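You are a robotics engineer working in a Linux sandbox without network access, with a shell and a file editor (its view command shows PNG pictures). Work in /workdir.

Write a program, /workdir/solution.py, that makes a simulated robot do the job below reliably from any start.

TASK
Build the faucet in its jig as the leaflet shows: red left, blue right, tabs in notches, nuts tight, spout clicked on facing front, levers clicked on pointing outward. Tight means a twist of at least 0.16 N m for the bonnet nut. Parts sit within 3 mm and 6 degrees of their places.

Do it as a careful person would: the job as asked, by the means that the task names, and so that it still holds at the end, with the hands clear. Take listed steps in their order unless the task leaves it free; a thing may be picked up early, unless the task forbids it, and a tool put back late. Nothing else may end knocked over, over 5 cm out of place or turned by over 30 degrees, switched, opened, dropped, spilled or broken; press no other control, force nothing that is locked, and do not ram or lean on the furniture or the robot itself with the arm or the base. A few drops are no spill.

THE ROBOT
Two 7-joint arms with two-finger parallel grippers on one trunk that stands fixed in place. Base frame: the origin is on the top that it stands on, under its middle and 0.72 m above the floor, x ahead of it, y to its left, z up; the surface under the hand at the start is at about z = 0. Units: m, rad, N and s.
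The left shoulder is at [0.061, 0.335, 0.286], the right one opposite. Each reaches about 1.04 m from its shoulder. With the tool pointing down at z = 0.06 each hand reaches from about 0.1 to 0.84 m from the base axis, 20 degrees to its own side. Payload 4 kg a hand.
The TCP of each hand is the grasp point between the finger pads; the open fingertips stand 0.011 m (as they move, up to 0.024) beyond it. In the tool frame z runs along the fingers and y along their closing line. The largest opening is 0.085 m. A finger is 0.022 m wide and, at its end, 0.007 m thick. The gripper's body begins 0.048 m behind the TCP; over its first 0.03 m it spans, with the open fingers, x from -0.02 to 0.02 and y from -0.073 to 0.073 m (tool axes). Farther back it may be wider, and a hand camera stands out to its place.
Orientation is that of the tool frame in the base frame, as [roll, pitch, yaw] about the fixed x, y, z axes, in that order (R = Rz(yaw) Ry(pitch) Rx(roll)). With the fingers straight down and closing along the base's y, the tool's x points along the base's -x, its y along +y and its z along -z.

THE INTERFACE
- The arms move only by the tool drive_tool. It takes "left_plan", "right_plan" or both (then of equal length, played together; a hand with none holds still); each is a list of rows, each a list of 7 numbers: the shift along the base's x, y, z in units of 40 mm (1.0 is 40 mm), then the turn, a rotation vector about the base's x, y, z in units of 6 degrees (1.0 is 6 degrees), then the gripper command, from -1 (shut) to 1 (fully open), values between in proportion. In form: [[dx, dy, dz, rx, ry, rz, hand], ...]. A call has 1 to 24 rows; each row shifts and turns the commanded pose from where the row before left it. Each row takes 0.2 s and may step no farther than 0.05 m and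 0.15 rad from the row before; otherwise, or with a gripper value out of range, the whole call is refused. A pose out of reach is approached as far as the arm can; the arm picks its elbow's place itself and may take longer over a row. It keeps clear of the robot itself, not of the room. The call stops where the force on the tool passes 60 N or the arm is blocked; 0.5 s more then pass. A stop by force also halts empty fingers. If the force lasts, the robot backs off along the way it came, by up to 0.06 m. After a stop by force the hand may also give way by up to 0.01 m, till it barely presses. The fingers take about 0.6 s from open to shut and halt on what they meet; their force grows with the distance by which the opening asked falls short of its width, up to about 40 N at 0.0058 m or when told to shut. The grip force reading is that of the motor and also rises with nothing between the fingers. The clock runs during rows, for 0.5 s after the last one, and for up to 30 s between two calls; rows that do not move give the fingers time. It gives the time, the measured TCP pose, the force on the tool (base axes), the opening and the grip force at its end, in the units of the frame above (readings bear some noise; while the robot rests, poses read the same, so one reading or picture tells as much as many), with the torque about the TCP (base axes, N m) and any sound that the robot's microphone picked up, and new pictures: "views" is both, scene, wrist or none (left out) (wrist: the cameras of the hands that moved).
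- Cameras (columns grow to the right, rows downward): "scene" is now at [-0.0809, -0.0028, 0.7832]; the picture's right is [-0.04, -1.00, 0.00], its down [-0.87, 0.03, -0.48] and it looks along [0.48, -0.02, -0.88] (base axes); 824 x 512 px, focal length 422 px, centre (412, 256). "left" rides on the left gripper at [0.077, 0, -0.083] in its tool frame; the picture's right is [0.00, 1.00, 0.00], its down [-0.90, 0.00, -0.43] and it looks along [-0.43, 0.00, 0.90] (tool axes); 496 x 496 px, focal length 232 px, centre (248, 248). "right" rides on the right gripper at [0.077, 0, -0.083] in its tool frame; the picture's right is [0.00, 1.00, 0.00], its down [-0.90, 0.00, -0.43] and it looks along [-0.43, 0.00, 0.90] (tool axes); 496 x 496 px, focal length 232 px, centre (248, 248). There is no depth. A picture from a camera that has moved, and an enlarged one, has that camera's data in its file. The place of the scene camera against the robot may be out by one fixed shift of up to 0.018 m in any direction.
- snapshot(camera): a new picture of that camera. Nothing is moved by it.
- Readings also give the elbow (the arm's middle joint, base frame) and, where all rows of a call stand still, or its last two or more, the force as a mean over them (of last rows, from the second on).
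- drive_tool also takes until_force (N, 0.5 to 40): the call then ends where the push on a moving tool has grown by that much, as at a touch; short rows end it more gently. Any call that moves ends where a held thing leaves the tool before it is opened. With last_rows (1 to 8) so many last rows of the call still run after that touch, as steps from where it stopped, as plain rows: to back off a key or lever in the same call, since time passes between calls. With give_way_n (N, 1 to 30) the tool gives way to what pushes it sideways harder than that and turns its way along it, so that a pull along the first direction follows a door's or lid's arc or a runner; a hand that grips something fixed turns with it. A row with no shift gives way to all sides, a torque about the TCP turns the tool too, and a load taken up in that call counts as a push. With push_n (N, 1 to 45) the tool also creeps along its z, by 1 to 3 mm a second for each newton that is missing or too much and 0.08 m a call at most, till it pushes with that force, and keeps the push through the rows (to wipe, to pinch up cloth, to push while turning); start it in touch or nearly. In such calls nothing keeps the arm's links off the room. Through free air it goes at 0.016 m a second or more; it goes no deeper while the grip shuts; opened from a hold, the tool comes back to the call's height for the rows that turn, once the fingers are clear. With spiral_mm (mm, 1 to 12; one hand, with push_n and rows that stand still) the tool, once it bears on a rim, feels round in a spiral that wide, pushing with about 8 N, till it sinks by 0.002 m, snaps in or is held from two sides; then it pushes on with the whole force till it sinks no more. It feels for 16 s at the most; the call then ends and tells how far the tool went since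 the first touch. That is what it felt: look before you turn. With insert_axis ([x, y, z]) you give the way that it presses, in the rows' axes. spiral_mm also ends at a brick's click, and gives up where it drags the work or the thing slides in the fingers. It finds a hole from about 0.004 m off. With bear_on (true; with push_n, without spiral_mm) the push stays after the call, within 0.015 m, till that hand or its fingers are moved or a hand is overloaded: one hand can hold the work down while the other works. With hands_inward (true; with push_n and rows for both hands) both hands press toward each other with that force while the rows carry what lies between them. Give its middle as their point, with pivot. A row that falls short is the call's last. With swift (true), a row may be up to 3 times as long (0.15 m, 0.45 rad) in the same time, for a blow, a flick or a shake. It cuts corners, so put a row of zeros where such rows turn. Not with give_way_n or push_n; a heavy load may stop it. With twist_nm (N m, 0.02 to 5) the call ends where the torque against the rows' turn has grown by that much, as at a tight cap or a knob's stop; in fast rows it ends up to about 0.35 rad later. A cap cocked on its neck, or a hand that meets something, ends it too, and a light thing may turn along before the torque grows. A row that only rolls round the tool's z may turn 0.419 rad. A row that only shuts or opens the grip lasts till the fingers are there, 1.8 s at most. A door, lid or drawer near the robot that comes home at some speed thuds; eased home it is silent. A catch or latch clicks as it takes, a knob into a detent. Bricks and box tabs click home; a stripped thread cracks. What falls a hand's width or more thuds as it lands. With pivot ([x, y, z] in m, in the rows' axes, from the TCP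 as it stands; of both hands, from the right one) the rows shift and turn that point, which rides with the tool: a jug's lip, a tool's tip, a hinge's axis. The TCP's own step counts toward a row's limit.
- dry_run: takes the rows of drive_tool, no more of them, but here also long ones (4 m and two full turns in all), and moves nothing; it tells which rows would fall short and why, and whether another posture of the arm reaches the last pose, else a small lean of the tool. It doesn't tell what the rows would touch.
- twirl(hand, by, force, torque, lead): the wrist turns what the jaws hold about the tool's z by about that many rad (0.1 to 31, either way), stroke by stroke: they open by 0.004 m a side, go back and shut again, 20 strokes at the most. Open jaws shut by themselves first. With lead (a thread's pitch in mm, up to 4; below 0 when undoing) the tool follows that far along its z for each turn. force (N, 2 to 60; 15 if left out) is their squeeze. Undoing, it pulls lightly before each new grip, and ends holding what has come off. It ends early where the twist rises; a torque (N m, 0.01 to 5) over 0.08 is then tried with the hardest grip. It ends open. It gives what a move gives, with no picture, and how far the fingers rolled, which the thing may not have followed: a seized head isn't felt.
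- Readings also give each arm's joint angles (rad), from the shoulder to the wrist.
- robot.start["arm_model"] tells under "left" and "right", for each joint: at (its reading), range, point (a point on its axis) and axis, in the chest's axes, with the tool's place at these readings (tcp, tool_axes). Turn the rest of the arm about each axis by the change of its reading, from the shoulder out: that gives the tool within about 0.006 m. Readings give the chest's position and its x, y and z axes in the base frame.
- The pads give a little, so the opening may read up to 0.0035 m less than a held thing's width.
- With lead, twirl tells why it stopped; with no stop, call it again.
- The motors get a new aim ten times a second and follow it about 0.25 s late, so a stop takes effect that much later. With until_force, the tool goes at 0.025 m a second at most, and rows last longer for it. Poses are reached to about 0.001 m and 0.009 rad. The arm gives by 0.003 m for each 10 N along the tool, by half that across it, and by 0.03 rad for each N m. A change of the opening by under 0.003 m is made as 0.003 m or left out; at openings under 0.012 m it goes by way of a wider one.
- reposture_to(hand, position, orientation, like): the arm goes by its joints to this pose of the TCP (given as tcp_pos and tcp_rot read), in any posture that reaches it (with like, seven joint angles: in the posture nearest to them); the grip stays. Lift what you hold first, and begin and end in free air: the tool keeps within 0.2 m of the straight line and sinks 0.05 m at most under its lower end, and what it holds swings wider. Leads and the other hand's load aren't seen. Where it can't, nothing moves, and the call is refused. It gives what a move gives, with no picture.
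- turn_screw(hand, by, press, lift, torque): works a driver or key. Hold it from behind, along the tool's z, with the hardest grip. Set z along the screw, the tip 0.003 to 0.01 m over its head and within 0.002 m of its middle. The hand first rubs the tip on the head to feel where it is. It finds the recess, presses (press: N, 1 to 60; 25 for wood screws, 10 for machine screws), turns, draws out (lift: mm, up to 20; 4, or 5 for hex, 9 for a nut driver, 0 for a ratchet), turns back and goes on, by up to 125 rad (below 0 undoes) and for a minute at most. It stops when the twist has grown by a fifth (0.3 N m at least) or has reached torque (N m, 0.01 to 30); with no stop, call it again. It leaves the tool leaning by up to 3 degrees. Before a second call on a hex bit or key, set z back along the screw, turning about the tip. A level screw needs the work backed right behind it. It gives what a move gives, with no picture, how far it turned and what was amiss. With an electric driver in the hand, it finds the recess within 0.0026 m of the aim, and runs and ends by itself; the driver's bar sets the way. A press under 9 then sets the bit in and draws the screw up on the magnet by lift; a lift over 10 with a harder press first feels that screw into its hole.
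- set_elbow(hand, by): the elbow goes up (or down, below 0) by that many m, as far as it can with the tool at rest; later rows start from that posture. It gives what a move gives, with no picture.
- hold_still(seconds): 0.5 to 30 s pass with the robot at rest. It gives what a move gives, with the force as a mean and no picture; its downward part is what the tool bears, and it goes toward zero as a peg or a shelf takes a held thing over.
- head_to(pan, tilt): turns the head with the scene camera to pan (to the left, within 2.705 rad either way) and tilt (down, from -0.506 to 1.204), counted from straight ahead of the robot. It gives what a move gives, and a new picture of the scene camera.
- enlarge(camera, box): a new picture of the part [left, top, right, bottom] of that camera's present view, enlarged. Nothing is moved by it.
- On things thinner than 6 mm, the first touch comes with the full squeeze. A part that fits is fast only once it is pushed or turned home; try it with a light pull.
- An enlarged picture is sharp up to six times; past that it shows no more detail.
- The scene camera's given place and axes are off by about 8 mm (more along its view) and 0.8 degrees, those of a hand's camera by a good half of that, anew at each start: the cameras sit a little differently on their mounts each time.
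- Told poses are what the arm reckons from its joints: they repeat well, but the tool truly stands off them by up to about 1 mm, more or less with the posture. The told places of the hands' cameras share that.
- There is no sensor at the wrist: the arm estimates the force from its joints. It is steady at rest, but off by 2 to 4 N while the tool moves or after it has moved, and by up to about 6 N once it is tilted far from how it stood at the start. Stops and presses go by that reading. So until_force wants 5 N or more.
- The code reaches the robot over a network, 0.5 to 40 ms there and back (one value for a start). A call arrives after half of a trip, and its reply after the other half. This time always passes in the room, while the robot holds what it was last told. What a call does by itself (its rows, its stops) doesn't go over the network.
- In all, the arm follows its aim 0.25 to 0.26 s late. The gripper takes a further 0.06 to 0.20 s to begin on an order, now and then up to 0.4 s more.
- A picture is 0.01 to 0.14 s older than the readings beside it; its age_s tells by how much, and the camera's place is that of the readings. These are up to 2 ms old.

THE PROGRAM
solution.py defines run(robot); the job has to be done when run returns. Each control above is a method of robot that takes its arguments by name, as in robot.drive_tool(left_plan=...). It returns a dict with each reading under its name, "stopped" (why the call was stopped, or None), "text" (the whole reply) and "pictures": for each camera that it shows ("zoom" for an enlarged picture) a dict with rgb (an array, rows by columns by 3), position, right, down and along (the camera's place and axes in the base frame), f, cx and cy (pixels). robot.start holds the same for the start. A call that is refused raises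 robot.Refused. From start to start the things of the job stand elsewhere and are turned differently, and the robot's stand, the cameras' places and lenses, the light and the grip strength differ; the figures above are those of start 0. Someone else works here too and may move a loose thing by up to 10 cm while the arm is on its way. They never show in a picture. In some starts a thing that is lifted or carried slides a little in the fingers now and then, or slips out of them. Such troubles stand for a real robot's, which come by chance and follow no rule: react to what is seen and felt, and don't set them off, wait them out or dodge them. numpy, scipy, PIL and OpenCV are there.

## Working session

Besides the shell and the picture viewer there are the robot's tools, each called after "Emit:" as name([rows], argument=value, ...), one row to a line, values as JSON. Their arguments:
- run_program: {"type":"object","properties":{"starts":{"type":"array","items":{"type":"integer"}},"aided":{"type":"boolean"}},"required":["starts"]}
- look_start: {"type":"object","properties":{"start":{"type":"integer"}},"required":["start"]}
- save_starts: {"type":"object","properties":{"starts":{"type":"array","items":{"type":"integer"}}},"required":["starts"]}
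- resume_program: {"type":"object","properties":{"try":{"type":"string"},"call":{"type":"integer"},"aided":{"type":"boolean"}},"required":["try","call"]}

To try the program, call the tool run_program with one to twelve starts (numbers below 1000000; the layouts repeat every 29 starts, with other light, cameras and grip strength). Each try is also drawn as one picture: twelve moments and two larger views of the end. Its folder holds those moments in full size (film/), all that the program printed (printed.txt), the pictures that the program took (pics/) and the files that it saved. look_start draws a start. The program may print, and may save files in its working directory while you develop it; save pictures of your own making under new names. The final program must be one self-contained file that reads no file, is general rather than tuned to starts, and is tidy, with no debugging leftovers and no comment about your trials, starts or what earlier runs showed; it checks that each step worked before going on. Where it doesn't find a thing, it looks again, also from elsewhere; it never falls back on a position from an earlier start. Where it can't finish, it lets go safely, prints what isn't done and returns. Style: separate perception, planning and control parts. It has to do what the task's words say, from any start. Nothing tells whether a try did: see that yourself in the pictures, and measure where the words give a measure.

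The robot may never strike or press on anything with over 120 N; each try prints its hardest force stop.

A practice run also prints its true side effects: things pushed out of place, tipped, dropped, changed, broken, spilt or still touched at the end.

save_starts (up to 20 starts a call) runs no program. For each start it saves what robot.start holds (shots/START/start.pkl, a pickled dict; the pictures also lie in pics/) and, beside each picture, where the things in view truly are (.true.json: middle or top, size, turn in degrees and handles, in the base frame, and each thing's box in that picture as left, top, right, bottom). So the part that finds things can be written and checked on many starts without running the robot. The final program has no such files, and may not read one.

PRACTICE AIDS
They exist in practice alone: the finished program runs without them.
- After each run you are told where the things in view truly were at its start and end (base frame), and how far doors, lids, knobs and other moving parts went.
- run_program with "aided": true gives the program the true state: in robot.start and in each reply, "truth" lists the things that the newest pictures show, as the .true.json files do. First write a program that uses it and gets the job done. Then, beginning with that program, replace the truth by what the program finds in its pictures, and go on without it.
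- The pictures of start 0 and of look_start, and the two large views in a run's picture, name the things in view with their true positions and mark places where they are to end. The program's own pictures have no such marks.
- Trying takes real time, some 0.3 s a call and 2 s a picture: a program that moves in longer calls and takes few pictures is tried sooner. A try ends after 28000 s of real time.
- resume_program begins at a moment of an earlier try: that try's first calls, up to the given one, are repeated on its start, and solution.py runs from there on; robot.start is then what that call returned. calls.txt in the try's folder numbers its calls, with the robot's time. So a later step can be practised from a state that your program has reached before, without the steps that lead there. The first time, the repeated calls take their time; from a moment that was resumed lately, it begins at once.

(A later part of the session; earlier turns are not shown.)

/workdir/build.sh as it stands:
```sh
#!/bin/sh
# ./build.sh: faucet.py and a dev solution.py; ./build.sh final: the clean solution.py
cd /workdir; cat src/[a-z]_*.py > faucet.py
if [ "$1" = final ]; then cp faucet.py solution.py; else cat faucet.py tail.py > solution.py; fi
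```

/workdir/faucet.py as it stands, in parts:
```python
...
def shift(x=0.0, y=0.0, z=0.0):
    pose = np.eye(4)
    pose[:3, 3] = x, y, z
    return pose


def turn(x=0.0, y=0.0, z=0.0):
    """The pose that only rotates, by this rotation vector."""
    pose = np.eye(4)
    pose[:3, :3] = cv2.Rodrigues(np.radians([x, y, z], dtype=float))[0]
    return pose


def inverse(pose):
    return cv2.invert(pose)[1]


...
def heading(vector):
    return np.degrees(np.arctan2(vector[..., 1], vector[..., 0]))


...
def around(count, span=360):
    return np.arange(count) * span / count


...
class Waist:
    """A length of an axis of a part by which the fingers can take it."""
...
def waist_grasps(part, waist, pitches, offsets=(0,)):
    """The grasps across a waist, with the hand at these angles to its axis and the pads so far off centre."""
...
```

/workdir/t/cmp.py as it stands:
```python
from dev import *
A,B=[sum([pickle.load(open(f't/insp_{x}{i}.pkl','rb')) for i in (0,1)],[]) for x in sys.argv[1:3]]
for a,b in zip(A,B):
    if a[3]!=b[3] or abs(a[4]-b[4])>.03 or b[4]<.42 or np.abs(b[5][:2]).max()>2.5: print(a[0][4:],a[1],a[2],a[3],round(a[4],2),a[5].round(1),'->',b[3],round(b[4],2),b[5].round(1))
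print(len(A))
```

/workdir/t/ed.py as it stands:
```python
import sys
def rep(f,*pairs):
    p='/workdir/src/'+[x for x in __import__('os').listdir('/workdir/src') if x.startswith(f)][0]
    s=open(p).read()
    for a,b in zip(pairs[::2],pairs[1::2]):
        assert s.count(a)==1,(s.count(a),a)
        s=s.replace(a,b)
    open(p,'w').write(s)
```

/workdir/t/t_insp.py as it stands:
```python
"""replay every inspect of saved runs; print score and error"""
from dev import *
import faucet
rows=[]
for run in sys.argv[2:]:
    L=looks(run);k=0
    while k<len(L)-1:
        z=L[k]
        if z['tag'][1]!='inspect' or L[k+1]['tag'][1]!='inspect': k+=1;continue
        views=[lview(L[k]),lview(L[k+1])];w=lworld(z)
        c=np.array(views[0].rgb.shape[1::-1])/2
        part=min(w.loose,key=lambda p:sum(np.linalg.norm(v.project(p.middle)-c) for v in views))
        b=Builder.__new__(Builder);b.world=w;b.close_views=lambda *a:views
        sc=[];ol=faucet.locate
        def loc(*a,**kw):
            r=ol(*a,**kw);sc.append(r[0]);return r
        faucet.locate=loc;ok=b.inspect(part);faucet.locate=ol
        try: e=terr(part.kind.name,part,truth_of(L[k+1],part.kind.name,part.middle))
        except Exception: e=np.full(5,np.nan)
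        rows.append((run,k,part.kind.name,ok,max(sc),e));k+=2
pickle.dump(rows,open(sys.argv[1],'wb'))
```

```bash
cd /workdir && awk 'length>110{print FILENAME":"FNR": "length": "$0}' src/*.py; cat src/a_geometry.py
```

```text
src/b_shapes.py:194: 113:                   crosswise=shift(45, 0, 82) @ turn(y=angle) @ shift(-44.6)) for angle in (20, 55, 90, 125, 160)]
src/b_shapes.py:276: 117:         return any(np.linalg.norm((part.pose - self.board.pose @ holder)[:3, 3]) < 4 for holder in part.kind.holders)
src/d_planning.py:50: 115:         return sideways < 3 + self.play and leaning < 6 + self.play and -3.5 < height < highest and abs(turned) < 5
src/d_planning.py:268: 111:         return [grasp for waist in kind.waists if waist.mounts for grasp in waist_grasps(part, waist, pitches)]
src/d_planning.py:448: 112:     swings = [(0, 0), *[turn(z=heading(way) + angle)[:2, 0] * tilt for tilt in (12, 24) for angle in around(8)]]
"""Assemble a two-handle faucet in its jig.

Lengths are in mm, angles in degrees, poses are 4 x 4 matrices in the base frame.
The parts of this file: geometry, the kit's shapes, perception, planning, control.
"""
import contextlib
import functools
import heapq
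import itertools
from dataclasses import dataclass

import cv2
import numpy as np
from scipy.sparse.csgraph import dijkstra
from scipy.spatial import KDTree
from scipy.spatial.transform import Rotation

cv2.setNumThreads(1)

# ======================================================================================
# Geometry
# ======================================================================================

UP = np.array([0.0, 0.0, 1.0])


def shift(x=0.0, y=0.0, z=0.0):
    pose = np.eye(4)
    pose[:3, 3] = x, y, z
    return pose


def turn(x=0.0, y=0.0, z=0.0):
    """The pose that only rotates, by this rotation vector."""
    pose = np.eye(4)
    pose[:3, :3] = cv2.Rodrigues(np.radians([x, y, z], dtype=float))[0]
    return pose


def inverse(pose):
    return cv2.invert(pose)[1]


def apply(pose, points):
    return np.asarray(points) @ pose[:3, :3].T + pose[:3, 3]


def placed(pose, position):
    """The same attitude at another position."""
    pose = pose.copy()
    pose[:3, 3] = position
    return pose


def rotation_vector(pose):
    return Rotation.from_matrix(pose[:3, :3]).as_rotvec(degrees=True)


def unit(vectors):
    return vectors / np.maximum(np.linalg.norm(vectors, axis=-1, keepdims=True), 1e-9)


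def dot(a, b):
    return np.einsum('...i,...i->...', a, b)


def angle_between(a, b):
    return np.degrees(np.arccos(np.clip(dot(unit(a), unit(b)), -1, 1)))


def heading(vector):
    return np.degrees(np.arctan2(vector[..., 1], vector[..., 0]))


def wrap(angle, period=360.0):
    return (angle + period / 2) % period - period / 2


def ramp(value, zero, one):
    return np.clip((value - zero) / (one - zero), 0, 1)


# Materials, as the cameras tell them apart.
PLAIN, RED, BLUE, BRASS, WHITE, DARK, STEEL, MAT, WOOD = range(9)


class Solid:
    """A profile swept round the z axis: round or with flat sides, and stretched along x.

    The profile lists (radius, z) counterclockwise. A third entry changes the material from
    that corner on. With `half`, only the side y > 0 is there. Up to the radius `bore` it is always round.
    """

    def __init__(self, profile, material=PLAIN, sides=0, stretch=0.0, half=False, bore=0.0, step=1.5):
        self.sides, self.stretch, self.half, self.bore = sides, stretch, half, bore
        corners, materials = [], []
        for corner in profile:
            material = corner[2] if len(corner) > 2 else material
            corners.append(corner[:2])
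            materials.append(material)
        self.corners = np.array(corners, float)
        self._tabulate_distance()
        self._mesh(materials, step)

    def _tabulate_distance(self):
        low, high = self.corners.min(0), self.corners.max(0)
        self.cell = max(0.2, (high - low).max() / 300)
        self.origin = np.array([-2.0, low[1] - 6])
        width, height = ((high + 6 - self.origin) / self.cell).astype(int)
        outline = self.corners - [5, 0] * (self.corners[:, :1] == 0)
        inside = np.zeros((height, width), np.uint8)
        cv2.fillPoly(inside, [np.round((outline - self.origin) / self.cell * 16).astype(np.int32)],
                     1, shift=4)
        depth, gap = (cv2.distanceTransform(m, cv2.DIST_L2, 5) for m in (inside, 1 - inside))
        self.table = (gap - np.maximum(depth - 1, 0)) * self.cell

    def _ring(self, step):
        """Vertices round the axis, as core + radius * mitre."""
        radius = self.corners[:, 0].max()
        count = self.sides or 4 * max(5, round(np.pi * radius / step / 2))
        angles = (np.arange(count + 1) + 0.5) * 2 * np.pi / count
        if self.half:
            angles = np.linspace(0, np.pi, count // 2 + 1)
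        mitre = np.c_[np.cos(angles), np.sin(angles)] / (np.cos(np.pi / count) if self.sides else 1)
        core = np.sign(mitre) * [self.stretch, 0]
        lengths = np.linalg.norm(np.diff(core + radius * mitre, axis=0), axis=1)
        return subdivide(np.c_[core, mitre], np.round(lengths / step))[0]

    def _mesh(self, materials, step):
        corners = self.corners if self.corners[0, 0] == 0 else np.r_[self.corners, self.corners[:1]]
        lengths = np.linalg.norm(np.diff(corners, axis=0), axis=1)
        stations, segment = subdivide(corners, np.round(lengths / step))
        ring = self._ring(step)
        grid = np.zeros((len(stations), len(ring), 3))
        radii = np.maximum(stations[:, 0, None, None], 0.01)
        grid[..., :2] = ring[:, :2] + radii * np.where(radii < self.bore, unit(ring[:, 2:]), ring[:, 2:])
        grid[..., 2] = stations[:, 1, None]
        self.grid = grid
        self.centres = (grid[1:, 1:] + grid[1:, :-1] + grid[:-1, 1:] + grid[:-1, :-1]) / 4
        self.areas = np.cross(grid[1:, 1:] - grid[:-1, :-1], grid[1:, :-1] - grid[:-1, 1:]) / 2
        self.materials = np.repeat(np.array(materials)[segment, None], len(ring) - 1, axis=1)

    def edges(self):
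        """Mesh edges: middle, vector, and the normal and material of the face on each side."""
        faces = np.dstack([unit(self.areas), self.materials])
        first = int(self.corners[0, 0] == 0)
        groups = [(self.grid[:-1, :-1], self.grid[:-1, 1:], np.roll(faces, 1, 0), np.s_[first:]),
                  (self.grid[:-1, :-1], self.grid[1:, :-1], np.roll(faces, 1, 1), np.s_[:, int(self.half):])]
        rows = np.concatenate([np.dstack([(a + b) / 2, b - a, faces, other])[keep].reshape(-1, 14)
                               for a, b, other, keep in groups])
        return rows[np.abs(rows[:, 6:10] - rows[:, 10:14]).max(1) > 1e-3]

    def distance(self, points):
        """Signed distance of points from the surface."""
        x, y = np.abs(points[:, 0]) - self.stretch, np.abs(points[:, 1])
        if self.sides == 4:
            radius = np.maximum(x, y)
        elif self.sides == 6:
            radius = np.max([x, 0.5 * x + 0.866 * y, np.minimum(np.hypot(x, y), self.bore)], axis=0)
        else:
            radius = np.hypot(np.maximum(x, 0), y)
        u, v = (radius - self.origin[0]) / self.cell, (points[:, 2] - self.origin[1]) / self.cell
        height, width = self.table.shape
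        uc, vc = np.minimum(u, width - 1), np.clip(v, 0, height - 1)
        distance = self.table[(vc + 0.5).astype(int), (uc + 0.5).astype(int)]
        distance = distance + np.hypot(u - uc, v - vc) * self.cell
        return np.maximum(distance, -points[:, 1]) if self.half else distance


def subdivide(rows, pieces):
    """Split each step between rows into so many pieces; also tell each piece's step."""
    pieces = np.maximum(pieces, 1).astype(int)
    step = np.repeat(np.arange(len(pieces)), pieces)
    share = np.concatenate([np.arange(n) / n for n in pieces])[:, None]
    return np.r_[rows[step] * (1 - share) + rows[step + 1] * share, rows[-1:]], step


def lathe(profile, material=PLAIN, at=np.eye(4), **options):
    return Solid(profile, material, **options), at


def post(radius, low, high, material=PLAIN, at=np.eye(4), **options):
    return lathe([(0, low), (radius, low), (radius, high), (0, high)], material, at, **options)


def box(x, y, z, material=PLAIN, at=np.eye(4), **options):
    """A box between the given pairs of bounds."""
    half_x, half_y = (x[1] - x[0]) / 2, (y[1] - y[0]) / 2
    frame = at @ shift(np.mean(x), np.mean(y)) @ turn(z=90 * (half_y > half_x))
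    return post(min(half_x, half_y), *z, material, frame, sides=4, stretch=abs(half_x - half_y), **options)


class Shape:
    """Solids joined into one rigid thing."""

    def __init__(self, *pieces):
        self.pieces = pieces
        self.inverses = [inverse(frame) for _, frame in pieces]
        self.clouds = [apply(frame, solid.grid.reshape(-1, 3)) for solid, frame in pieces]
        self.bounds = np.array([[cloud.min(0), cloud.max(0)] for cloud in self.clouds])
        self.low, self.high = self.bounds[:, 0].min(0), self.bounds[:, 1].max(0)
        self.middle = (self.low + self.high) / 2
        self.radius = max(np.linalg.norm(cloud - self.middle, axis=1).max() for cloud in self.clouds)

    def distance(self, points, limit=15.0):
        """Signed distance of points from the surface, up to a limit."""
        result = np.full(len(points), limit)
        x, y, z = np.ascontiguousarray(points.T)
        for (solid, _), back, (low, high) in zip(self.pieces, self.inverses, self.bounds):
            low, high = low - limit, high + limit
            near = np.flatnonzero((x > low[0]) & (x < high[0]) & (y > low[1]) & (y < high[1])
                                  & (z > low[2]) & (z < high[2]))
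            if len(near):
                result[near] = np.minimum(result[near], solid.distance(apply(back, points[near])))
        return result

    def hides(self, points, eye):
        """Which points have some of this shape between them and the eye."""
        rays = unit(eye - points)
        along = dot(self.middle - points, rays)
        half = np.sqrt(np.maximum(self.radius ** 2 - dot(self.middle - points, self.middle - points)
                                  + along ** 2, 0))
        start = np.maximum(along - half, 0) + 0.8
        end = np.minimum(along + half, np.linalg.norm(eye - points, axis=1) - 30)
        hidden = np.zeros(len(points), bool)
        todo = np.flatnonzero(start < end)
        if len(todo):
            count = int(min((end - start)[todo].max() / 2, 40)) + 2
            reach = start[todo, None] + (end - start)[todo, None] * np.linspace(0, 1, count) ** 1.3
            samples = points[todo, None] + reach[..., None] * rays[todo, None]
            hidden[todo] = self.distance(samples.reshape(-1, 3), 0.0).reshape(-1, count).min(1) < -0.3
        return hidden

    def _exposed(self, rows_of, vectors):
        """Rows of all solids (a point, then vectors), less those inside another solid."""
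        kept = []
        for index, (solid, frame) in enumerate(self.pieces):
            rows = rows_of(solid)
            rows[:, :3] = apply(frame, rows[:, :3])
            for k in vectors:
                rows[:, k:k + 3] = rows[:, k:k + 3] @ frame[:3, :3].T
            for other, back in enumerate(self.inverses):
                if other != index:
                    depth = self.pieces[other][0].distance(apply(back, rows[:, :3]))
                    rows = rows[depth > (0.01 if other > index else -0.1)]
            kept.append(rows)
        return np.concatenate(kept)

    def edges(self):
        return self._exposed(Solid.edges, (3, 6, 10))

    def creases(self):
        edges = self.edges
        return (dot(edges[:, 6:9], edges[:, 10:13]) < 0.8) | (edges[:, 9] != edges[:, 13])

    def faces(self):
        """Mesh faces: middle, area vector and material."""
        return self._exposed(lambda s: np.dstack([s.centres, s.areas, s.materials]).reshape(-1, 7), (3,))

    def points(self):
        """Points spread over the surface, some 3 mm apart at least."""
        cloud = np.concatenate(self.clouds)
        return cloud[np.unique(np.round(cloud / 3), axis=0, return_index=True)[1]]


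@dataclass(eq=False)
class Thing:
    shape: Shape
    pose: np.ndarray

    @property
    def middle(self):
        return apply(self.pose, self.shape.middle)

    @property
    def points(self):
        return apply(self.pose, self.shape.points)

    def distance(self, points, limit=15.0):
        return self.shape.distance(apply(inverse(self.pose), points), limit)

    def hides(self, points, eye):
        back = inverse(self.pose)
        return self.shape.hides(apply(back, points), apply(back, eye))


def joined(*things):
    """Things as one rigid thing, in the frame of the first."""
    pose = things[0].pose
    return Thing(Shape(*[(solid, inverse(pose) @ thing.pose @ frame)
                         for thing in things for solid, frame in thing.shape.pieces]), pose)


def lean(pose):
    """How far a frame's z axis is from straight up."""
    return angle_between(pose[:3, 2], UP)


def levelled(pose):
    """The pose turned about its origin till its z axis is straight up."""
    return placed(turn(*unit(np.cross(pose[:3, 2], UP)) * lean(pose)) @ pose, pose[:3, 3])
```

```bash
cd /workdir/t && cat > e57.py <<'EOF'
from ed import rep
rep('b', '''    arch = [Waist(-9, 9, 21.2, -9, dict.fromkeys(around(24), 3), mounts=False,
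                  crosswise=shift(45, 0, 82) @ turn(y=angle) @ shift(-44.6)) for angle in (20, 55, 90, 125, 160)]
''', '''    bends = [shift(45, 0, 82) @ turn(y=angle) @ shift(-44.6) for angle in (20, 55, 90, 125, 160)]
    arch = [Waist(-9, 9, 21.2, -9, dict.fromkeys(around(24), 3), bend, mounts=False) for bend in bends]
''',
'''        return any(np.linalg.norm((part.pose - self.board.pose @ holder)[:3, 3]) < 4 for holder in part.kind.holders)
''', '''        local = inverse(self.board.pose) @ part.pose
        return any(np.linalg.norm((local - holder)[:3, 3]) < 4 for holder in part.kind.holders)
''',
'''    tip: float                   # where on the axis the fingertips should end
    spins: dict = None           # the turns of the hand about the axis that suit, with their costs; else any
    crosswise: np.ndarray = None  # its frame, where that is not the part's own
    mounts: bool = True          # whether the part can be put on its place by it
''', '''    tip: float                    # where on the axis the fingertips should end
    spins: dict = None            # the turns of the hand about the axis that suit, with their costs; else any
    crosswise: np.ndarray = None  # its frame, where that is not the part's own
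    mounts: bool = True           # whether the part can be put on its place by it
''')
rep('d', '''        return sideways < 3 + self.play and leaning < 6 + self.play and -3.5 < height < highest and abs(turned) < 5
''', '''        return (sideways < 3 + self.play and leaning < 6 + self.play
                and -3.5 < height < highest and abs(turned) < 5)
''',
'''        pitches = [pitch for pitch in pitches if pitch <= pitch_limit]
        return [grasp for waist in kind.waists if waist.mounts for grasp in waist_grasps(part, waist, pitches)]
''', '''        steep = [pitch for pitch in pitches if pitch <= pitch_limit]
        return [grasp for waist in kind.waists if waist.mounts for grasp in waist_grasps(part, waist, steep)]
''',
'''    swings = [(0, 0), *[turn(z=heading(way) + angle)[:2, 0] * tilt for tilt in (12, 24) for angle in around(8)]]
''', '''    sides = [turn(z=heading(way) + angle)[:2, 0] for angle in around(8)]
    swings = [(0, 0), *[side * tilt for tilt in (12, 24) for side in sides]]
''')
EOF
python e57.py && cd .. && ./build.sh && awk 'length>110{print FILENAME":"FNR": "length": "$0}' src/*.py; python -m pyflakes faucet.py 2>&1 | head; export OPENBLAS_NUM_THREADS=1 PYTHONPATH=$PYTHONPATH:/workdir:/workdir/t; (python t/t_insp.py t/insp_e0.pkl 030_start{15,18,29,40,49} > t/o0.txt 2>&1 & python t/t_insp.py t/insp_e1.pkl 030_start{53,57,65,68,77} > t/o1.txt 2>&1; wait; python t/cmp.py d e)
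```

```text
python3.13: No module named pyflakes
start15 81 spout True 0.41 [ 0.1 -0.4 -0.5  0.   0. ] -> True 0.41 [ 0.1 -0.4 -0.5  0.   0. ]
start18 79 collar True 0.37 [-1.1 -0.3 -0.3  0.5  0. ] -> True 0.38 [-1.1 -0.3 -0.3  0.5  0. ]
start18 110 spout True 0.36 [-0.1  0.6 -1.5  0.   0. ] -> True 0.36 [-0.1  0.6 -1.5  0.   0. ]
start18 138 spout True 0.4 [-0.6  0.3 -1.1  0.  -0. ] -> True 0.4 [-0.6  0.3 -1.1  0.  -0. ]
start18 147 spout True 0.41 [-1.3 -1.1 -1.3 -0.1 -0.3] -> True 0.41 [-1.3 -1.1 -1.3 -0.1 -0.3]
start18 174 rod False 0.26 [   6.8 -117.    91.6  -96.8    0. ] -> False 0.26 [   6.8 -117.    91.6  -96.8    0. ]
start18 190 rod True 0.4 [-0.4 -0.1 -1.1 -0.4  0. ] -> True 0.39 [-0.4 -0.1 -0.9 -0.3  0. ]
start18 196 rod True 0.41 [-1.   0.3 -1.  -1.3  0. ] -> True 0.41 [-1.   0.3 -1.  -1.3  0. ]
start40 74 spout True 0.34 [-1.2  0.6 -2.5  0.   0.1] -> True 0.35 [-1.2  0.6 -2.5  0.   0.1]
start49 71 spout True 0.39 [ 0.1  0.3 -1.3  0.   0.1] -> True 0.39 [ 0.1  0.3 -1.3  0.   0.1]
start57 46 collar True 0.76 [-0.7 -0.9  0.3 -0.1  0. ] -> True 0.8 [-0.6 -0.9  0.5 -0.1  0. ]
start57 79 spout True 0.39 [-0.8 -0.1 -1.2  0.   0. ] -> True 0.39 [-0.8 -0.1 -1.2  0.   0. ]
start68 58 collar False 0.08 [ 36.4 -48.    0.2   0.    0. ] -> False 0.11 [ 36.4 -48.    0.2   0.    0. ]
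start77 78 spout True 0.39 [-1.  -0.1 -1.   0.  -0.1] -> True 0.39 [-1.  -0.1 -1.   0.  -0.1]
160
```

Emit:
run_program(starts=[201,202,203,204,205,206,207,208,209,210,211,212], aided=true)

```text
start 201: the program ran to its end; ended at 1434 s after 741 calls; force stops 0; side effects: none; picture: runs/033_start201/film.png
truly, at the start (base frame, m): red valve cartridge middle [0.608, 0.137, 0.03], turned -41.0 degrees; packing ring middle [0.63, 0.082, 0.022], turned 180.0 degrees; handle bell middle [0.286, -0.031, 0.035], turned 128.0 degrees; blue valve cartridge middle [0.649, 0.177, 0.03], turned -88.0 degrees; packing ring middle [0.63, 0.017, 0.022], turned -180.0 degrees; handle bell middle [0.175, 0.149, 0.029], turned 97.0 degrees; spout collar middle [0.496, -0.006, 0.023], turned 166.0 degrees; lift rod middle [0.64, -0.053, 0.051], turned -180.0 degrees; bonnet nut middle [0.695, 0.082, 0.02], turned 180.0 degrees; red dot lever middle [0.135, 0.053, 0.024], turned 90.0 degrees; bonnet nut middle [0.695, 0.012, 0.02], turned 180.0 degrees; blue dot lever middle [0.195, 0.053, 0.024], turned -90.0 degrees; gooseneck spout middle [0.415, -0.058, 0.082], turned -90.0 degrees; faucet body middle [0.42, 0.062, 0.06], turned 180.0 degrees; leaflet middle [0.438, -0.277, 0.133], turned -179.0 degrees; faucet parts board middle [0.42, -0.008, 0.036], turned 180.0 degrees
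truly, at the end (base frame, m): red valve cartridge middle [0.471, 0.062, 0.094], turned 1.0 degrees; packing ring middle [0.471, 0.062, 0.092], turned 172.0 degrees; handle bell middle [0.47, 0.062, 0.087], turned 165.0 degrees; blue valve cartridge middle [0.368, 0.061, 0.094], turned 180.0 degrees; handle bell middle [0.367, 0.062, 0.087], turned 86.0 degrees; spout collar middle [0.419, 0.061, 0.075], turned -10.0 degrees; lift rod middle [0.42, 0.041, 0.103], turned 160.0 degrees; bonnet nut middle [0.47, 0.063, 0.089], turned 106.0 degrees; red dot lever middle [0.494, 0.062, 0.125], turned 179.0 degrees; blue dot lever middle [0.344, 0.062, 0.125], turned 180.0 degrees; gooseneck spout middle [0.419, 0.107, 0.157], turned -180.0 degrees; leaflet middle [0.438, -0.277, 0.133], turned -179.0 degrees
left nut: the part slipped out of the fingers
collar: the part slipped out of the fingers
collar: the fingers cannot get at the part
left lever: the part slipped out of the fingers
The faucet is built.

start 202: the program ran to its end; ended at 1107 s after 570 calls; force stops 0; side effects: none; picture: runs/033_start202/film.png
truly, at the start (base frame, m): red valve cartridge middle [0.511, 0.0, 0.042], turned -26.0 degrees; packing ring middle [0.63, 0.082, 0.022], turned 180.0 degrees; handle bell middle [0.177, -0.045, 0.035], turned 137.0 degrees; blue valve cartridge middle [0.694, -0.054, 0.042], turned 131.0 degrees; packing ring middle [0.63, 0.017, 0.022], turned 180.0 degrees; handle bell middle [0.265, -0.008, 0.035], turned 180.0 degrees; spout collar middle [0.533, 0.139, 0.018], turned -14.0 degrees; lift rod middle [0.64, -0.053, 0.051], turned -180.0 degrees; bonnet nut middle [0.695, 0.082, 0.02], turned 180.0 degrees; red dot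 lever middle [0.135, 0.053, 0.024], turned 90.0 degrees; bonnet nut middle [0.676, 0.008, 0.02], turned 6.0 degrees; blue dot lever middle [0.195, 0.053, 0.024], turned -90.0 degrees; gooseneck spout middle [0.415, -0.058, 0.082], turned -90.0 degrees; leaflet middle [0.41, -0.259, 0.133], turned -180.0 degrees; faucet body middle [0.42, 0.062, 0.06], turned 180.0 degrees; faucet parts board middle [0.42, -0.008, 0.036], turned 180.0 degrees
truly, at the end (base frame, m): red valve cartridge middle [0.471, 0.062, 0.094], turned 0.0 degrees; packing ring middle [0.471, 0.062, 0.092], turned 180.0 degrees; handle bell middle [0.369, 0.062, 0.087], turned 159.0 degrees; blue valve cartridge middle [0.369, 0.062, 0.094], turned 180.0 degrees; packing ring middle [0.369, 0.062, 0.092], turned 163.0 degrees; handle bell middle [0.47, 0.062, 0.087], turned -155.0 degrees; spout collar middle [0.419, 0.062, 0.075], turned 2.0 degrees; lift rod middle [0.422, 0.04, 0.103], turned 166.0 degrees; bonnet nut middle [0.369, 0.062, 0.089], turned 30.0 degrees; red dot lever middle [0.495, 0.063, 0.125], turned -180.0 degrees; bonnet nut middle [0.471, 0.063, 0.089], turned -73.0 degrees; blue dot lever middle [0.345, 0.062, 0.125], turned -180.0 degrees; gooseneck spout middle [0.419, 0.107, 0.157], turned -179.0 degrees; leaflet middle [0.41, -0.259, 0.133], turned -180.0 degrees
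The faucet is built.

start 203: the program ran to its end; ended at 1211 s after 598 calls; force stops 0; side effects: none; picture: runs/033_start203/film.png
truly, at the start (base frame, m): red valve cartridge middle [0.293, 0.043, 0.042], turned -111.0 degrees; packing ring middle [0.17, -0.082, 0.022], turned 0.0 degrees; handle bell middle [0.588, -0.154, 0.028], turned -123.0 degrees; blue valve cartridge middle [0.014, -0.082, 0.009], turned -90.0 degrees; packing ring middle [0.17, -0.017, 0.022], turned 0.0 degrees; handle bell middle [0.528, 0.044, 0.035], turned 171.0 degrees; spout collar middle [0.237, 0.039, 0.023], turned -84.0 degrees; lift rod middle [0.16, 0.053, 0.051], turned 0.0 degrees; bonnet nut middle [0.105, -0.082, 0.02], turned 0.0 degrees; red dot lever middle [0.667, -0.054, 0.02], turned 4.0 degrees; bonnet nut middle [0.105, -0.012, 0.02], turned 0.0 degrees; blue dot lever middle [0.605, -0.053, 0.024], turned 90.0 degrees; gooseneck spout middle [0.385, 0.058, 0.082], turned 90.0 degrees; leaflet middle [0.414, 0.282, 0.133], turned 0.0 degrees; faucet body middle [0.38, -0.062, 0.06], turned 0.0 degrees; faucet parts board middle [0.38, 0.008, 0.036], turned 0.0 degrees
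truly, at the end (base frame, m): red valve cartridge middle [0.329, -0.061, 0.094], turned -180.0 degrees; handle bell middle [0.432, -0.061, 0.087], turned -97.0 degrees; handle bell middle [0.329, -0.062, 0.087], turned -179.0 degrees; spout collar middle [0.38, -0.061, 0.075], turned -85.0 degrees; lift rod middle [0.38, -0.039, 0.103], turned -30.0 degrees; red dot lever middle [0.305, -0.062, 0.125], turned 0.0 degrees; blue dot lever middle [0.455, -0.061, 0.125], turned 1.0 degrees; gooseneck spout middle [0.38, -0.107, 0.157], turned 0.0 degrees; leaflet middle [0.414, 0.282, 0.133], turned 0.0 degrees
The faucet is built.

start 204: the program ran to its end; ended at 1006 s after 497 calls; force stops 0; side effects: none; picture: runs/033_start204/film.png
truly, at the start (base frame, m): red valve cartridge middle [0.667, 0.112, 0.042], turned -25.0 degrees; packing ring middle [0.63, 0.082, 0.022], turned 180.0 degrees; handle bell middle [0.265, 0.077, 0.035], turned 180.0 degrees; blue valve cartridge middle [0.564, 0.17, 0.03], turned 106.0 degrees; packing ring middle [0.63, 0.017, 0.022], turned 180.0 degrees; handle bell middle [0.265, -0.008, 0.035], turned 180.0 degrees; spout collar middle [0.538, -0.033, 0.023], turned 106.0 degrees; lift rod middle [0.64, -0.053, 0.051], turned -180.0 degrees; bonnet nut middle [0.713, 0.091, 0.02], turned 19.0 degrees; red dot lever middle [0.135, 0.053, 0.024], turned 90.0 degrees; bonnet nut middle [0.695, 0.012, 0.02], turned 180.0 degrees; blue dot lever middle [0.195, 0.053, 0.024], turned -90.0 degrees; gooseneck spout middle [0.415, -0.058, 0.082], turned -90.0 degrees; faucet body middle [0.42, 0.062, 0.06], turned 180.0 degrees; leaflet middle [0.406, -0.274, 0.133], turned -180.0 degrees; faucet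 parts board middle [0.42, -0.008, 0.036], turned 180.0 degrees
truly, at the end (base frame, m): packing ring middle [0.471, 0.062, 0.092], turned -180.0 degrees; handle bell middle [0.471, 0.062, 0.087], turned -161.0 degrees; blue valve cartridge middle [0.369, 0.061, 0.094], turned 1.0 degrees; packing ring middle [0.369, 0.061, 0.092], turned 162.0 degrees; handle bell middle [0.369, 0.061, 0.087], turned -164.0 degrees; spout collar middle [0.42, 0.062, 0.075], turned 79.0 degrees; lift rod middle [0.418, 0.041, 0.103], turned 165.0 degrees; red dot lever middle [0.494, 0.062, 0.125], turned 180.0 degrees; bonnet nut middle [0.47, 0.063, 0.089], turned -163.0 degrees; blue dot lever middle [0.344, 0.061, 0.125], turned -179.0 degrees; gooseneck spout middle [0.419, 0.107, 0.157], turned -179.0 degrees; leaflet middle [0.406, -0.274, 0.133], turned -180.0 degrees
The faucet is built.

start 205: the program ran to its end; ended at 1177 s after 623 calls; force stops 0; side effects: none; picture: runs/033_start205/film.png
truly, at the start (base frame, m): red valve cartridge middle [0.595, -0.05, 0.042], turned 121.0 degrees; packing ring middle [0.63, 0.082, 0.022], turned 180.0 degrees; handle bell middle [0.265, 0.077, 0.035], turned -180.0 degrees; blue valve cartridge middle [0.576, 0.167, 0.03], turned 4.0 degrees; packing ring middle [0.63, 0.017, 0.022], turned 180.0 degrees; handle bell middle [0.193, -0.034, 0.035], turned 147.0 degrees; spout collar middle [0.717, -0.058, 0.023], turned 41.0 degrees; lift rod middle [0.64, -0.053, 0.051], turned -180.0 degrees; bonnet nut middle [0.702, 0.066, 0.02], turned -148.0 degrees; red dot lever middle [0.135, 0.053, 0.024], turned 90.0 degrees; bonnet nut middle [0.695, 0.012, 0.02], turned 180.0 degrees;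 blue dot lever middle [0.195, 0.053, 0.024], turned -90.0 degrees; gooseneck spout middle [0.415, -0.058, 0.082], turned -90.0 degrees; leaflet middle [0.411, -0.278, 0.133], turned 179.0 degrees; faucet body middle [0.42, 0.062, 0.06], turned 180.0 degrees; faucet parts board middle [0.42, -0.008, 0.036], turned 180.0 degrees
truly, at the end (base frame, m): red valve cartridge middle [0.472, 0.062, 0.094], turned 180.0 degrees; packing ring middle [0.472, 0.063, 0.092], turned 172.0 degrees; handle bell middle [0.472, 0.062, 0.087], turned -151.0 degrees; blue valve cartridge middle [0.37, 0.061, 0.094], turned 1.0 degrees; packing ring middle [0.37, 0.061, 0.092], turned 158.0 degrees; handle bell middle [0.37, 0.061, 0.087], turned 178.0 degrees; spout collar middle [0.42, 0.061, 0.075], turned -89.0 degrees; lift rod middle [0.42, 0.041, 0.103], turned 166.0 degrees; bonnet nut middle [0.37, 0.061, 0.089], turned 63.0 degrees; red dot lever middle [0.496, 0.063, 0.125], turned -179.0 degrees; bonnet nut middle [0.472, 0.063, 0.089], turned 47.0 degrees; blue dot lever middle [0.346, 0.061, 0.125], turned -179.0 degrees; gooseneck spout middle [0.42, 0.107, 0.157], turned -179.0 degrees; leaflet middle [0.411, -0.278, 0.133], turned 179.0 degrees
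right nut: the part is no longer where it was
right nut: the part is not where it was expected
The faucet is built.

start 206: the program ran to its end; ended at 1094 s after 564 calls; force stops 0; side effects: none; picture: runs/033_start206/film.png
truly, at the start (base frame, m): red valve cartridge middle [0.505, -0.039, 0.042], turned -37.0 degrees; packing ring middle [0.63, 0.082, 0.022], turned 180.0 degrees; handle bell middle [0.218, 0.147, 0.029], turned 176.0 degrees; blue valve cartridge middle [0.528, 0.071, 0.042], turned -59.0 degrees; packing ring middle [0.63, 0.017, 0.022], turned -180.0 degrees; handle bell middle [0.255, 0.024, 0.035], turned -74.0 degrees; spout collar middle [0.648, 0.146, 0.011], turned -68.0 degrees; lift rod middle [0.64, -0.053, 0.051], turned -180.0 degrees; bonnet nut middle [0.695, 0.082, 0.02], turned 180.0 degrees; red dot lever middle [0.137, 0.074, 0.023], turned -73.0 degrees; bonnet nut middle [0.7, 0.003, 0.02], turned 68.0 degrees; blue dot lever middle [0.195, 0.053, 0.024], turned -90.0 degrees; gooseneck spout middle [0.415, -0.058, 0.082], turned -90.0 degrees; leaflet middle [0.417, -0.265, 0.133], turned 178.0 degrees; faucet body middle [0.42, 0.062, 0.06], turned -180.0 degrees; faucet parts board middle [0.42, -0.008, 0.036], turned 180.0 degrees
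truly, at the end (base frame, m): red valve cartridge middle [0.471, 0.062, 0.094], turned 0.0 degrees; packing ring middle [0.471, 0.062, 0.092], turned -179.0 degrees; handle bell middle [0.367, 0.061, 0.087], turned 157.0 degrees; blue valve cartridge middle [0.369, 0.061, 0.094], turned -179.0 degrees; handle bell middle [0.471, 0.062, 0.087], turned -41.0 degrees; spout collar middle [0.42, 0.062, 0.075], turned -52.0 degrees; lift rod middle [0.42, 0.039, 0.103], turned 164.0 degrees; bonnet nut middle [0.471, 0.063, 0.089], turned 47.0 degrees; red dot lever middle [0.495, 0.063, 0.125], turned -180.0 degrees; blue dot lever middle [0.345, 0.061, 0.125], turned -180.0 degrees; gooseneck spout middle [0.419, 0.107, 0.157], turned -180.0 degrees; leaflet middle [0.417, -0.265, 0.133], turned 178.0 degrees
left lever: the hand was stopped on its way: stopped in row 1 (left hand): the held thing left the tool; the commanded pose is now the measured one
The faucet is built.

start 207: the program ran to its end; ended at 1052 s after 531 calls; force stops 0; side effects: none; picture: runs/033_start207/film.png
truly, at the start (base frame, m): red valve cartridge middle [0.698, -0.047, 0.042], turned 138.0 degrees; packing ring middle [0.63, 0.082, 0.022], turned 180.0 degrees; handle bell middle [0.294, 0.002, 0.035], turned -37.0 degrees; blue valve cartridge middle [0.521, -0.066, 0.042], turned -153.0 degrees; packing ring middle [0.63, 0.017, 0.022], turned 180.0 degrees; handle bell middle [0.193, -0.026, 0.035], turned -13.0 degrees; spout collar middle [0.544, 0.066, 0.023], turned 76.0 degrees; lift rod middle [0.64, -0.053, 0.051], turned -180.0 degrees; bonnet nut middle [0.695, 0.082, 0.02], turned 180.0 degrees; red dot lever middle [0.135, 0.053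, 0.024], turned 90.0 degrees; bonnet nut middle [0.695, 0.012, 0.02], turned 180.0 degrees; blue dot lever middle [0.195, 0.053, 0.024], turned -90.0 degrees; gooseneck spout middle [0.415, -0.058, 0.082], turned -90.0 degrees; leaflet middle [0.427, -0.279, 0.133], turned 180.0 degrees; faucet body middle [0.42, 0.062, 0.06], turned 180.0 degrees; faucet parts board middle [0.42, -0.008, 0.036], turned 180.0 degrees
truly, at the end (base frame, m): packing ring middle [0.471, 0.063, 0.092], turned -143.0 degrees; handle bell middle [0.471, 0.062, 0.087], turned 7.0 degrees; blue valve cartridge middle [0.368, 0.061, 0.094], turned 179.0 degrees; packing ring middle [0.369, 0.061, 0.092], turned -158.0 degrees; handle bell middle [0.368, 0.061, 0.087], turned 9.0 degrees; spout collar middle [0.42, 0.062, 0.075], turned 6.0 degrees; lift rod middle [0.418, 0.041, 0.103], turned 167.0 degrees; bonnet nut middle [0.47, 0.063, 0.089], turned 47.0 degrees; red dot lever middle [0.495, 0.063, 0.125], turned -179.0 degrees; bonnet nut middle [0.368, 0.062, 0.089], turned -178.0 degrees; blue dot lever middle [0.344, 0.062, 0.125], turned -180.0 degrees; gooseneck spout middle [0.419, 0.107, 0.157], turned -179.0 degrees; leaflet middle [0.427, -0.279, 0.133], turned 180.0 degrees
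The faucet is built.

start 208: the program ran to its end; ended at 1132 s after 563 calls; force stops 0; side effects: none; picture: runs/033_start208/film.png
truly, at the start (base frame, m): red valve cartridge middle [0.541, 0.12, 0.042], turned -64.0 degrees; packing ring middle [0.63, 0.082, 0.022], turned 180.0 degrees; handle bell middle [0.184, 0.157, 0.023], turned 103.0 degrees; blue valve cartridge middle [0.59, 0.112, 0.042], turned 150.0 degrees; packing ring middle [0.63, 0.017, 0.022], turned 180.0 degrees; handle bell middle [0.24, -0.027, 0.035], turned -111.0 degrees; spout collar middle [0.512, -0.008, 0.023], turned 59.0 degrees; lift rod middle [0.64, -0.053, 0.051], turned -180.0 degrees; bonnet nut middle [0.695, 0.082, 0.02], turned 180.0 degrees; red dot lever middle [0.135, 0.053, 0.024], turned 90.0 degrees; bonnet nut middle [0.695, 0.012, 0.02], turned 180.0 degrees; blue dot lever middle [0.195, 0.053, 0.024], turned -90.0 degrees; gooseneck spout middle [0.415, -0.058, 0.082], turned -90.0 degrees; faucet body middle [0.42, 0.062, 0.06], turned 180.0 degrees; leaflet middle [0.406, -0.268, 0.133], turned 178.0 degrees; faucet parts board middle [0.42, -0.008, 0.036], turned 180.0 degrees
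truly, at the end (base frame, m): red valve cartridge middle [0.472, 0.062, 0.094], turned 1.0 degrees; packing ring middle [0.473, 0.062, 0.092], turned 174.0 degrees; handle bell middle [0.369, 0.061, 0.087], turned 112.0 degrees; blue valve cartridge middle [0.37, 0.062, 0.094], turned 180.0 degrees; handle bell middle [0.472, 0.061, 0.087], turned -83.0 degrees; spout collar middle [0.421, 0.062, 0.075], turned 93.0 degrees; lift rod middle [0.421, 0.039, 0.103], turned 166.0 degrees; bonnet nut middle [0.472, 0.062, 0.089], turned 46.0 degrees; red dot lever middle [0.496, 0.063, 0.125], turned -178.0 degrees; blue dot lever middle [0.346, 0.062, 0.125], turned -179.0 degrees; gooseneck spout middle [0.42, 0.107, 0.157], turned -179.0 degrees; leaflet middle [0.406, -0.268, 0.133], turned 178.0 degrees
left nut: the part is no longer where it was
right nut: the part slipped out of the fingers
The faucet is built.

start 209: the program ran to its end; ended at 1063 s after 522 calls; force stops 0; side effects: none; picture: runs/033_start209/film.png
truly, at the start (base frame, m): red valve cartridge middle [0.7, 0.175, 0.03], turned 130.0 degrees; packing ring middle [0.63, 0.082, 0.022], turned 180.0 degrees; handle bell middle [0.208, 0.179, 0.023], turned 8.0 degrees; blue valve cartridge middle [0.527, 0.033, 0.042], turned 48.0 degrees; packing ring middle [0.63, 0.017, 0.022], turned 180.0 degrees; handle bell middle [0.191, -0.026, 0.035], turned -86.0 degrees; spout collar middle [0.562, 0.158, 0.011], turned -33.0 degrees; lift rod middle [0.64, -0.053, 0.051], turned -180.0 degrees; bonnet nut middle [0.695, 0.082, 0.02], turned 180.0 degrees; red dot lever middle [0.135, 0.053, 0.024], turned 90.0 degrees; bonnet nut middle [0.693, 0.029, 0.02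], turned 157.0 degrees; blue dot lever middle [0.195, 0.053, 0.024], turned -90.0 degrees; gooseneck spout middle [0.415, -0.058, 0.082], turned -90.0 degrees; leaflet middle [0.411, -0.284, 0.133], turned -179.0 degrees; faucet body middle [0.42, 0.062, 0.06], turned 180.0 degrees; faucet parts board middle [0.42, -0.008, 0.036], turned 180.0 degrees
truly, at the end (base frame, m): red valve cartridge middle [0.471, 0.062, 0.094], turned -180.0 degrees; handle bell middle [0.471, 0.062, 0.087], turned 24.0 degrees; blue valve cartridge middle [0.369, 0.061, 0.094], turned -1.0 degrees; handle bell middle [0.369, 0.061, 0.087], turned -56.0 degrees; spout collar middle [0.419, 0.061, 0.075], turned -112.0 degrees; lift rod middle [0.421, 0.04, 0.103], turned 166.0 degrees; bonnet nut middle [0.368, 0.062, 0.089], turned -178.0 degrees; red dot lever middle [0.494, 0.063, 0.125], turned -179.0 degrees; blue dot lever middle [0.344, 0.061, 0.125], turned -180.0 degrees; gooseneck spout middle [0.418, 0.107, 0.157], turned -179.0 degrees; leaflet middle [0.411, -0.284, 0.133], turned -179.0 degrees
The faucet is built.

start 210: the program ran to its end; ended at 1171 s after 579 calls; force stops 0; side effects: none; picture: runs/033_start210/film.png
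truly, at the start (base frame, m): red valve cartridge middle [0.069, -0.147, 0.03], turned 5.0 degrees; packing ring middle [0.17, -0.082, 0.022], turned 0.0 degrees; handle bell middle [0.62, -0.148, 0.029], turned 157.0 degrees; blue valve cartridge middle [0.294, 0.019, 0.042], turned 136.0 degrees; packing ring middle [0.17, -0.017, 0.022], turned 0.0 degrees; handle bell middle [0.542, 0.036, 0.035], turned -121.0 degrees; spout collar middle [0.301, -0.137, 0.019], turned -154.0 degrees; lift rod middle [0.16, 0.053, 0.051], turned 0.0 degrees; bonnet nut middle [0.101, -0.074, 0.02], turned 27.0 degrees; red dot lever middle [0.665, -0.053, 0.024], turned -90.0 degrees; bonnet nut middle [0.105, -0.012, 0.02], turned 0.0 degrees; blue dot lever middle [0.605, -0.053, 0.024], turned 90.0 degrees; gooseneck spout middle [0.385, 0.058, 0.082], turned 90.0 degrees; leaflet middle [0.48, 0.27, 0.133], turned 4.0 degrees; faucet body middle [0.38, -0.062, 0.06], turned 0.0 degrees; faucet parts board middle [0.38, 0.008, 0.036], turned 0.0 degrees
truly, at the end (base frame, m): packing ring middle [0.329, -0.062, 0.092], turned -25.0 degrees; handle bell middle [0.43, -0.063, 0.087], turned 178.0 degrees; blue valve cartridge middle [0.431, -0.063, 0.094], turned -180.0 degrees; packing ring middle [0.431, -0.063, 0.092], turned -37.0 degrees; handle bell middle [0.33, -0.062, 0.087], turned -119.0 degrees; spout collar middle [0.38, -0.062, 0.075], turned -133.0 degrees; lift rod middle [0.382, -0.04, 0.103], turned -32.0 degrees; red dot lever middle [0.305, -0.063, 0.125], turned 0.0 degrees; blue dot lever middle [0.455, -0.063, 0.125], turned -1.0 degrees; gooseneck spout middle [0.38, -0.108, 0.157], turned -1.0 degrees; leaflet middle [0.48, 0.27, 0.133],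 turned 4.0 degrees
The faucet is built.

start 211: the program ran to its end; ended at 1147 s after 584 calls; force stops 0; side effects: none; picture: runs/033_start211/film.png
truly, at the start (base frame, m): red valve cartridge middle [0.719, 0.159, 0.03], turned -35.0 degrees; packing ring middle [0.63, 0.082, 0.022], turned 180.0 degrees; handle bell middle [0.188, 0.142, 0.031], turned 103.0 degrees; blue valve cartridge middle [0.653, 0.165, 0.03], turned 111.0 degrees; packing ring middle [0.63, 0.017, 0.022], turned -180.0 degrees; handle bell middle [0.19, -0.046, 0.035], turned 97.0 degrees; spout collar middle [0.531, 0.012, 0.023], turned -11.0 degrees; lift rod middle [0.64, -0.053, 0.051], turned -180.0 degrees; bonnet nut middle [0.695, 0.082, 0.02], turned 180.0 degrees; red dot lever middle [0.131, 0.063, 0.02], turned -31.0 degrees; bonnet nut middle [0.695, 0.012, 0.02], turned -180.0 degrees; blue dot lever middle [0.195, 0.053, 0.024], turned -90.0 degrees; gooseneck spout middle [0.415, -0.058, 0.082], turned -90.0 degrees; leaflet middle [0.489, -0.281, 0.133], turned 179.0 degrees; faucet body middle [0.42, 0.062, 0.06], turned -180.0 degrees; faucet parts board middle [0.42, -0.008, 0.036], turned 180.0 degrees
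truly, at the end (base frame, m): red valve cartridge middle [0.471, 0.061, 0.094], turned 0.0 degrees; packing ring middle [0.471, 0.061, 0.092], turned 173.0 degrees; handle bell middle [0.47, 0.06, 0.087], turned 102.0 degrees; blue valve cartridge middle [0.369, 0.061, 0.094], turned 0.0 degrees; packing ring middle [0.368, 0.061, 0.092], turned 156.0 degrees; handle bell middle [0.368, 0.06, 0.087], turned 119.0 degrees; spout collar middle [0.42, 0.061, 0.075], turned -43.0 degrees; lift rod middle [0.422, 0.039, 0.103], turned 166.0 degrees; bonnet nut middle [0.471, 0.061, 0.089], turned 47.0 degrees; red dot lever middle [0.495, 0.062, 0.125], turned -179.0 degrees; bonnet nut middle [0.369, 0.061, 0.089], turned 32.0 degrees; blue dot lever middle [0.345, 0.061, 0.125], turned -179.0 degrees; gooseneck spout middle [0.419, 0.106, 0.157], turned -179.0 degrees; leaflet middle [0.489, -0.281, 0.133], turned 179.0 degrees
left lever: the part slipped out of the fingers
The faucet is built.

start 212: the program ran to its end; ended at 1121 s after 577 calls; force stops 0; side effects: none; picture: runs/033_start212/film.png
truly, at the start (base frame, m): red valve cartridge middle [0.288, -0.149, 0.03], turned -34.0 degrees; packing ring middle [0.17, -0.082, 0.022], turned 0.0 degrees; handle bell middle [0.623, 0.036, 0.035], turned -154.0 degrees; blue valve cartridge middle [0.085, 0.039, 0.042], turned -137.0 degrees; packing ring middle [0.17, -0.017, 0.022], turned 0.0 degrees; handle bell middle [0.522, -0.002, 0.035], turned -80.0 degrees; spout collar middle [0.23, 0.053, 0.023], turned 0.0 degrees; lift rod middle [0.16, 0.053, 0.051], turned 0.0 degrees; bonnet nut middle [0.105, -0.082, 0.02], turned 0.0 degrees; red dot lever middle [0.694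, -0.054, 0.016], turned -176.0 degrees; bonnet nut middle [0.105, -0.012, 0.02], turned 0.0 degrees; blue dot lever middle [0.605, -0.053, 0.024], turned 90.0 degrees; gooseneck spout middle [0.385, 0.058, 0.082], turned 90.0 degrees; faucet body middle [0.38, -0.062, 0.06], turned 0.0 degrees; leaflet middle [0.416, 0.271, 0.133], turned 2.0 degrees; faucet parts board middle [0.38, 0.008, 0.036], turned 0.0 degrees
truly, at the end (base frame, m): red valve cartridge middle [0.329, -0.063, 0.094], turned 0.0 degrees; packing ring middle [0.328, -0.063, 0.092], turned -16.0 degrees; handle bell middle [0.43, -0.062, 0.087], turned -153.0 degrees; packing ring middle [0.43, -0.061, 0.092], turned -37.0 degrees; handle bell middle [0.329, -0.062, 0.087], turned -71.0 degrees; spout collar middle [0.38, -0.062, 0.075], turned 3.0 degrees; lift rod middle [0.379, -0.039, 0.103], turned -30.0 degrees; bonnet nut middle [0.328, -0.063, 0.089], turned -178.0 degrees; red dot lever middle [0.304, -0.064, 0.125], turned 4.0 degrees; bonnet nut middle [0.43, -0.062, 0.089], turned -73.0 degrees; blue dot lever middle [0.454, -0.062, 0.125], turned 1.0 degrees; gooseneck spout middle [0.38, -0.107, 0.157], turned 1.0 degrees; leaflet middle [0.416, 0.271, 0.133], turned 2.0 degrees
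The faucet is built.
```

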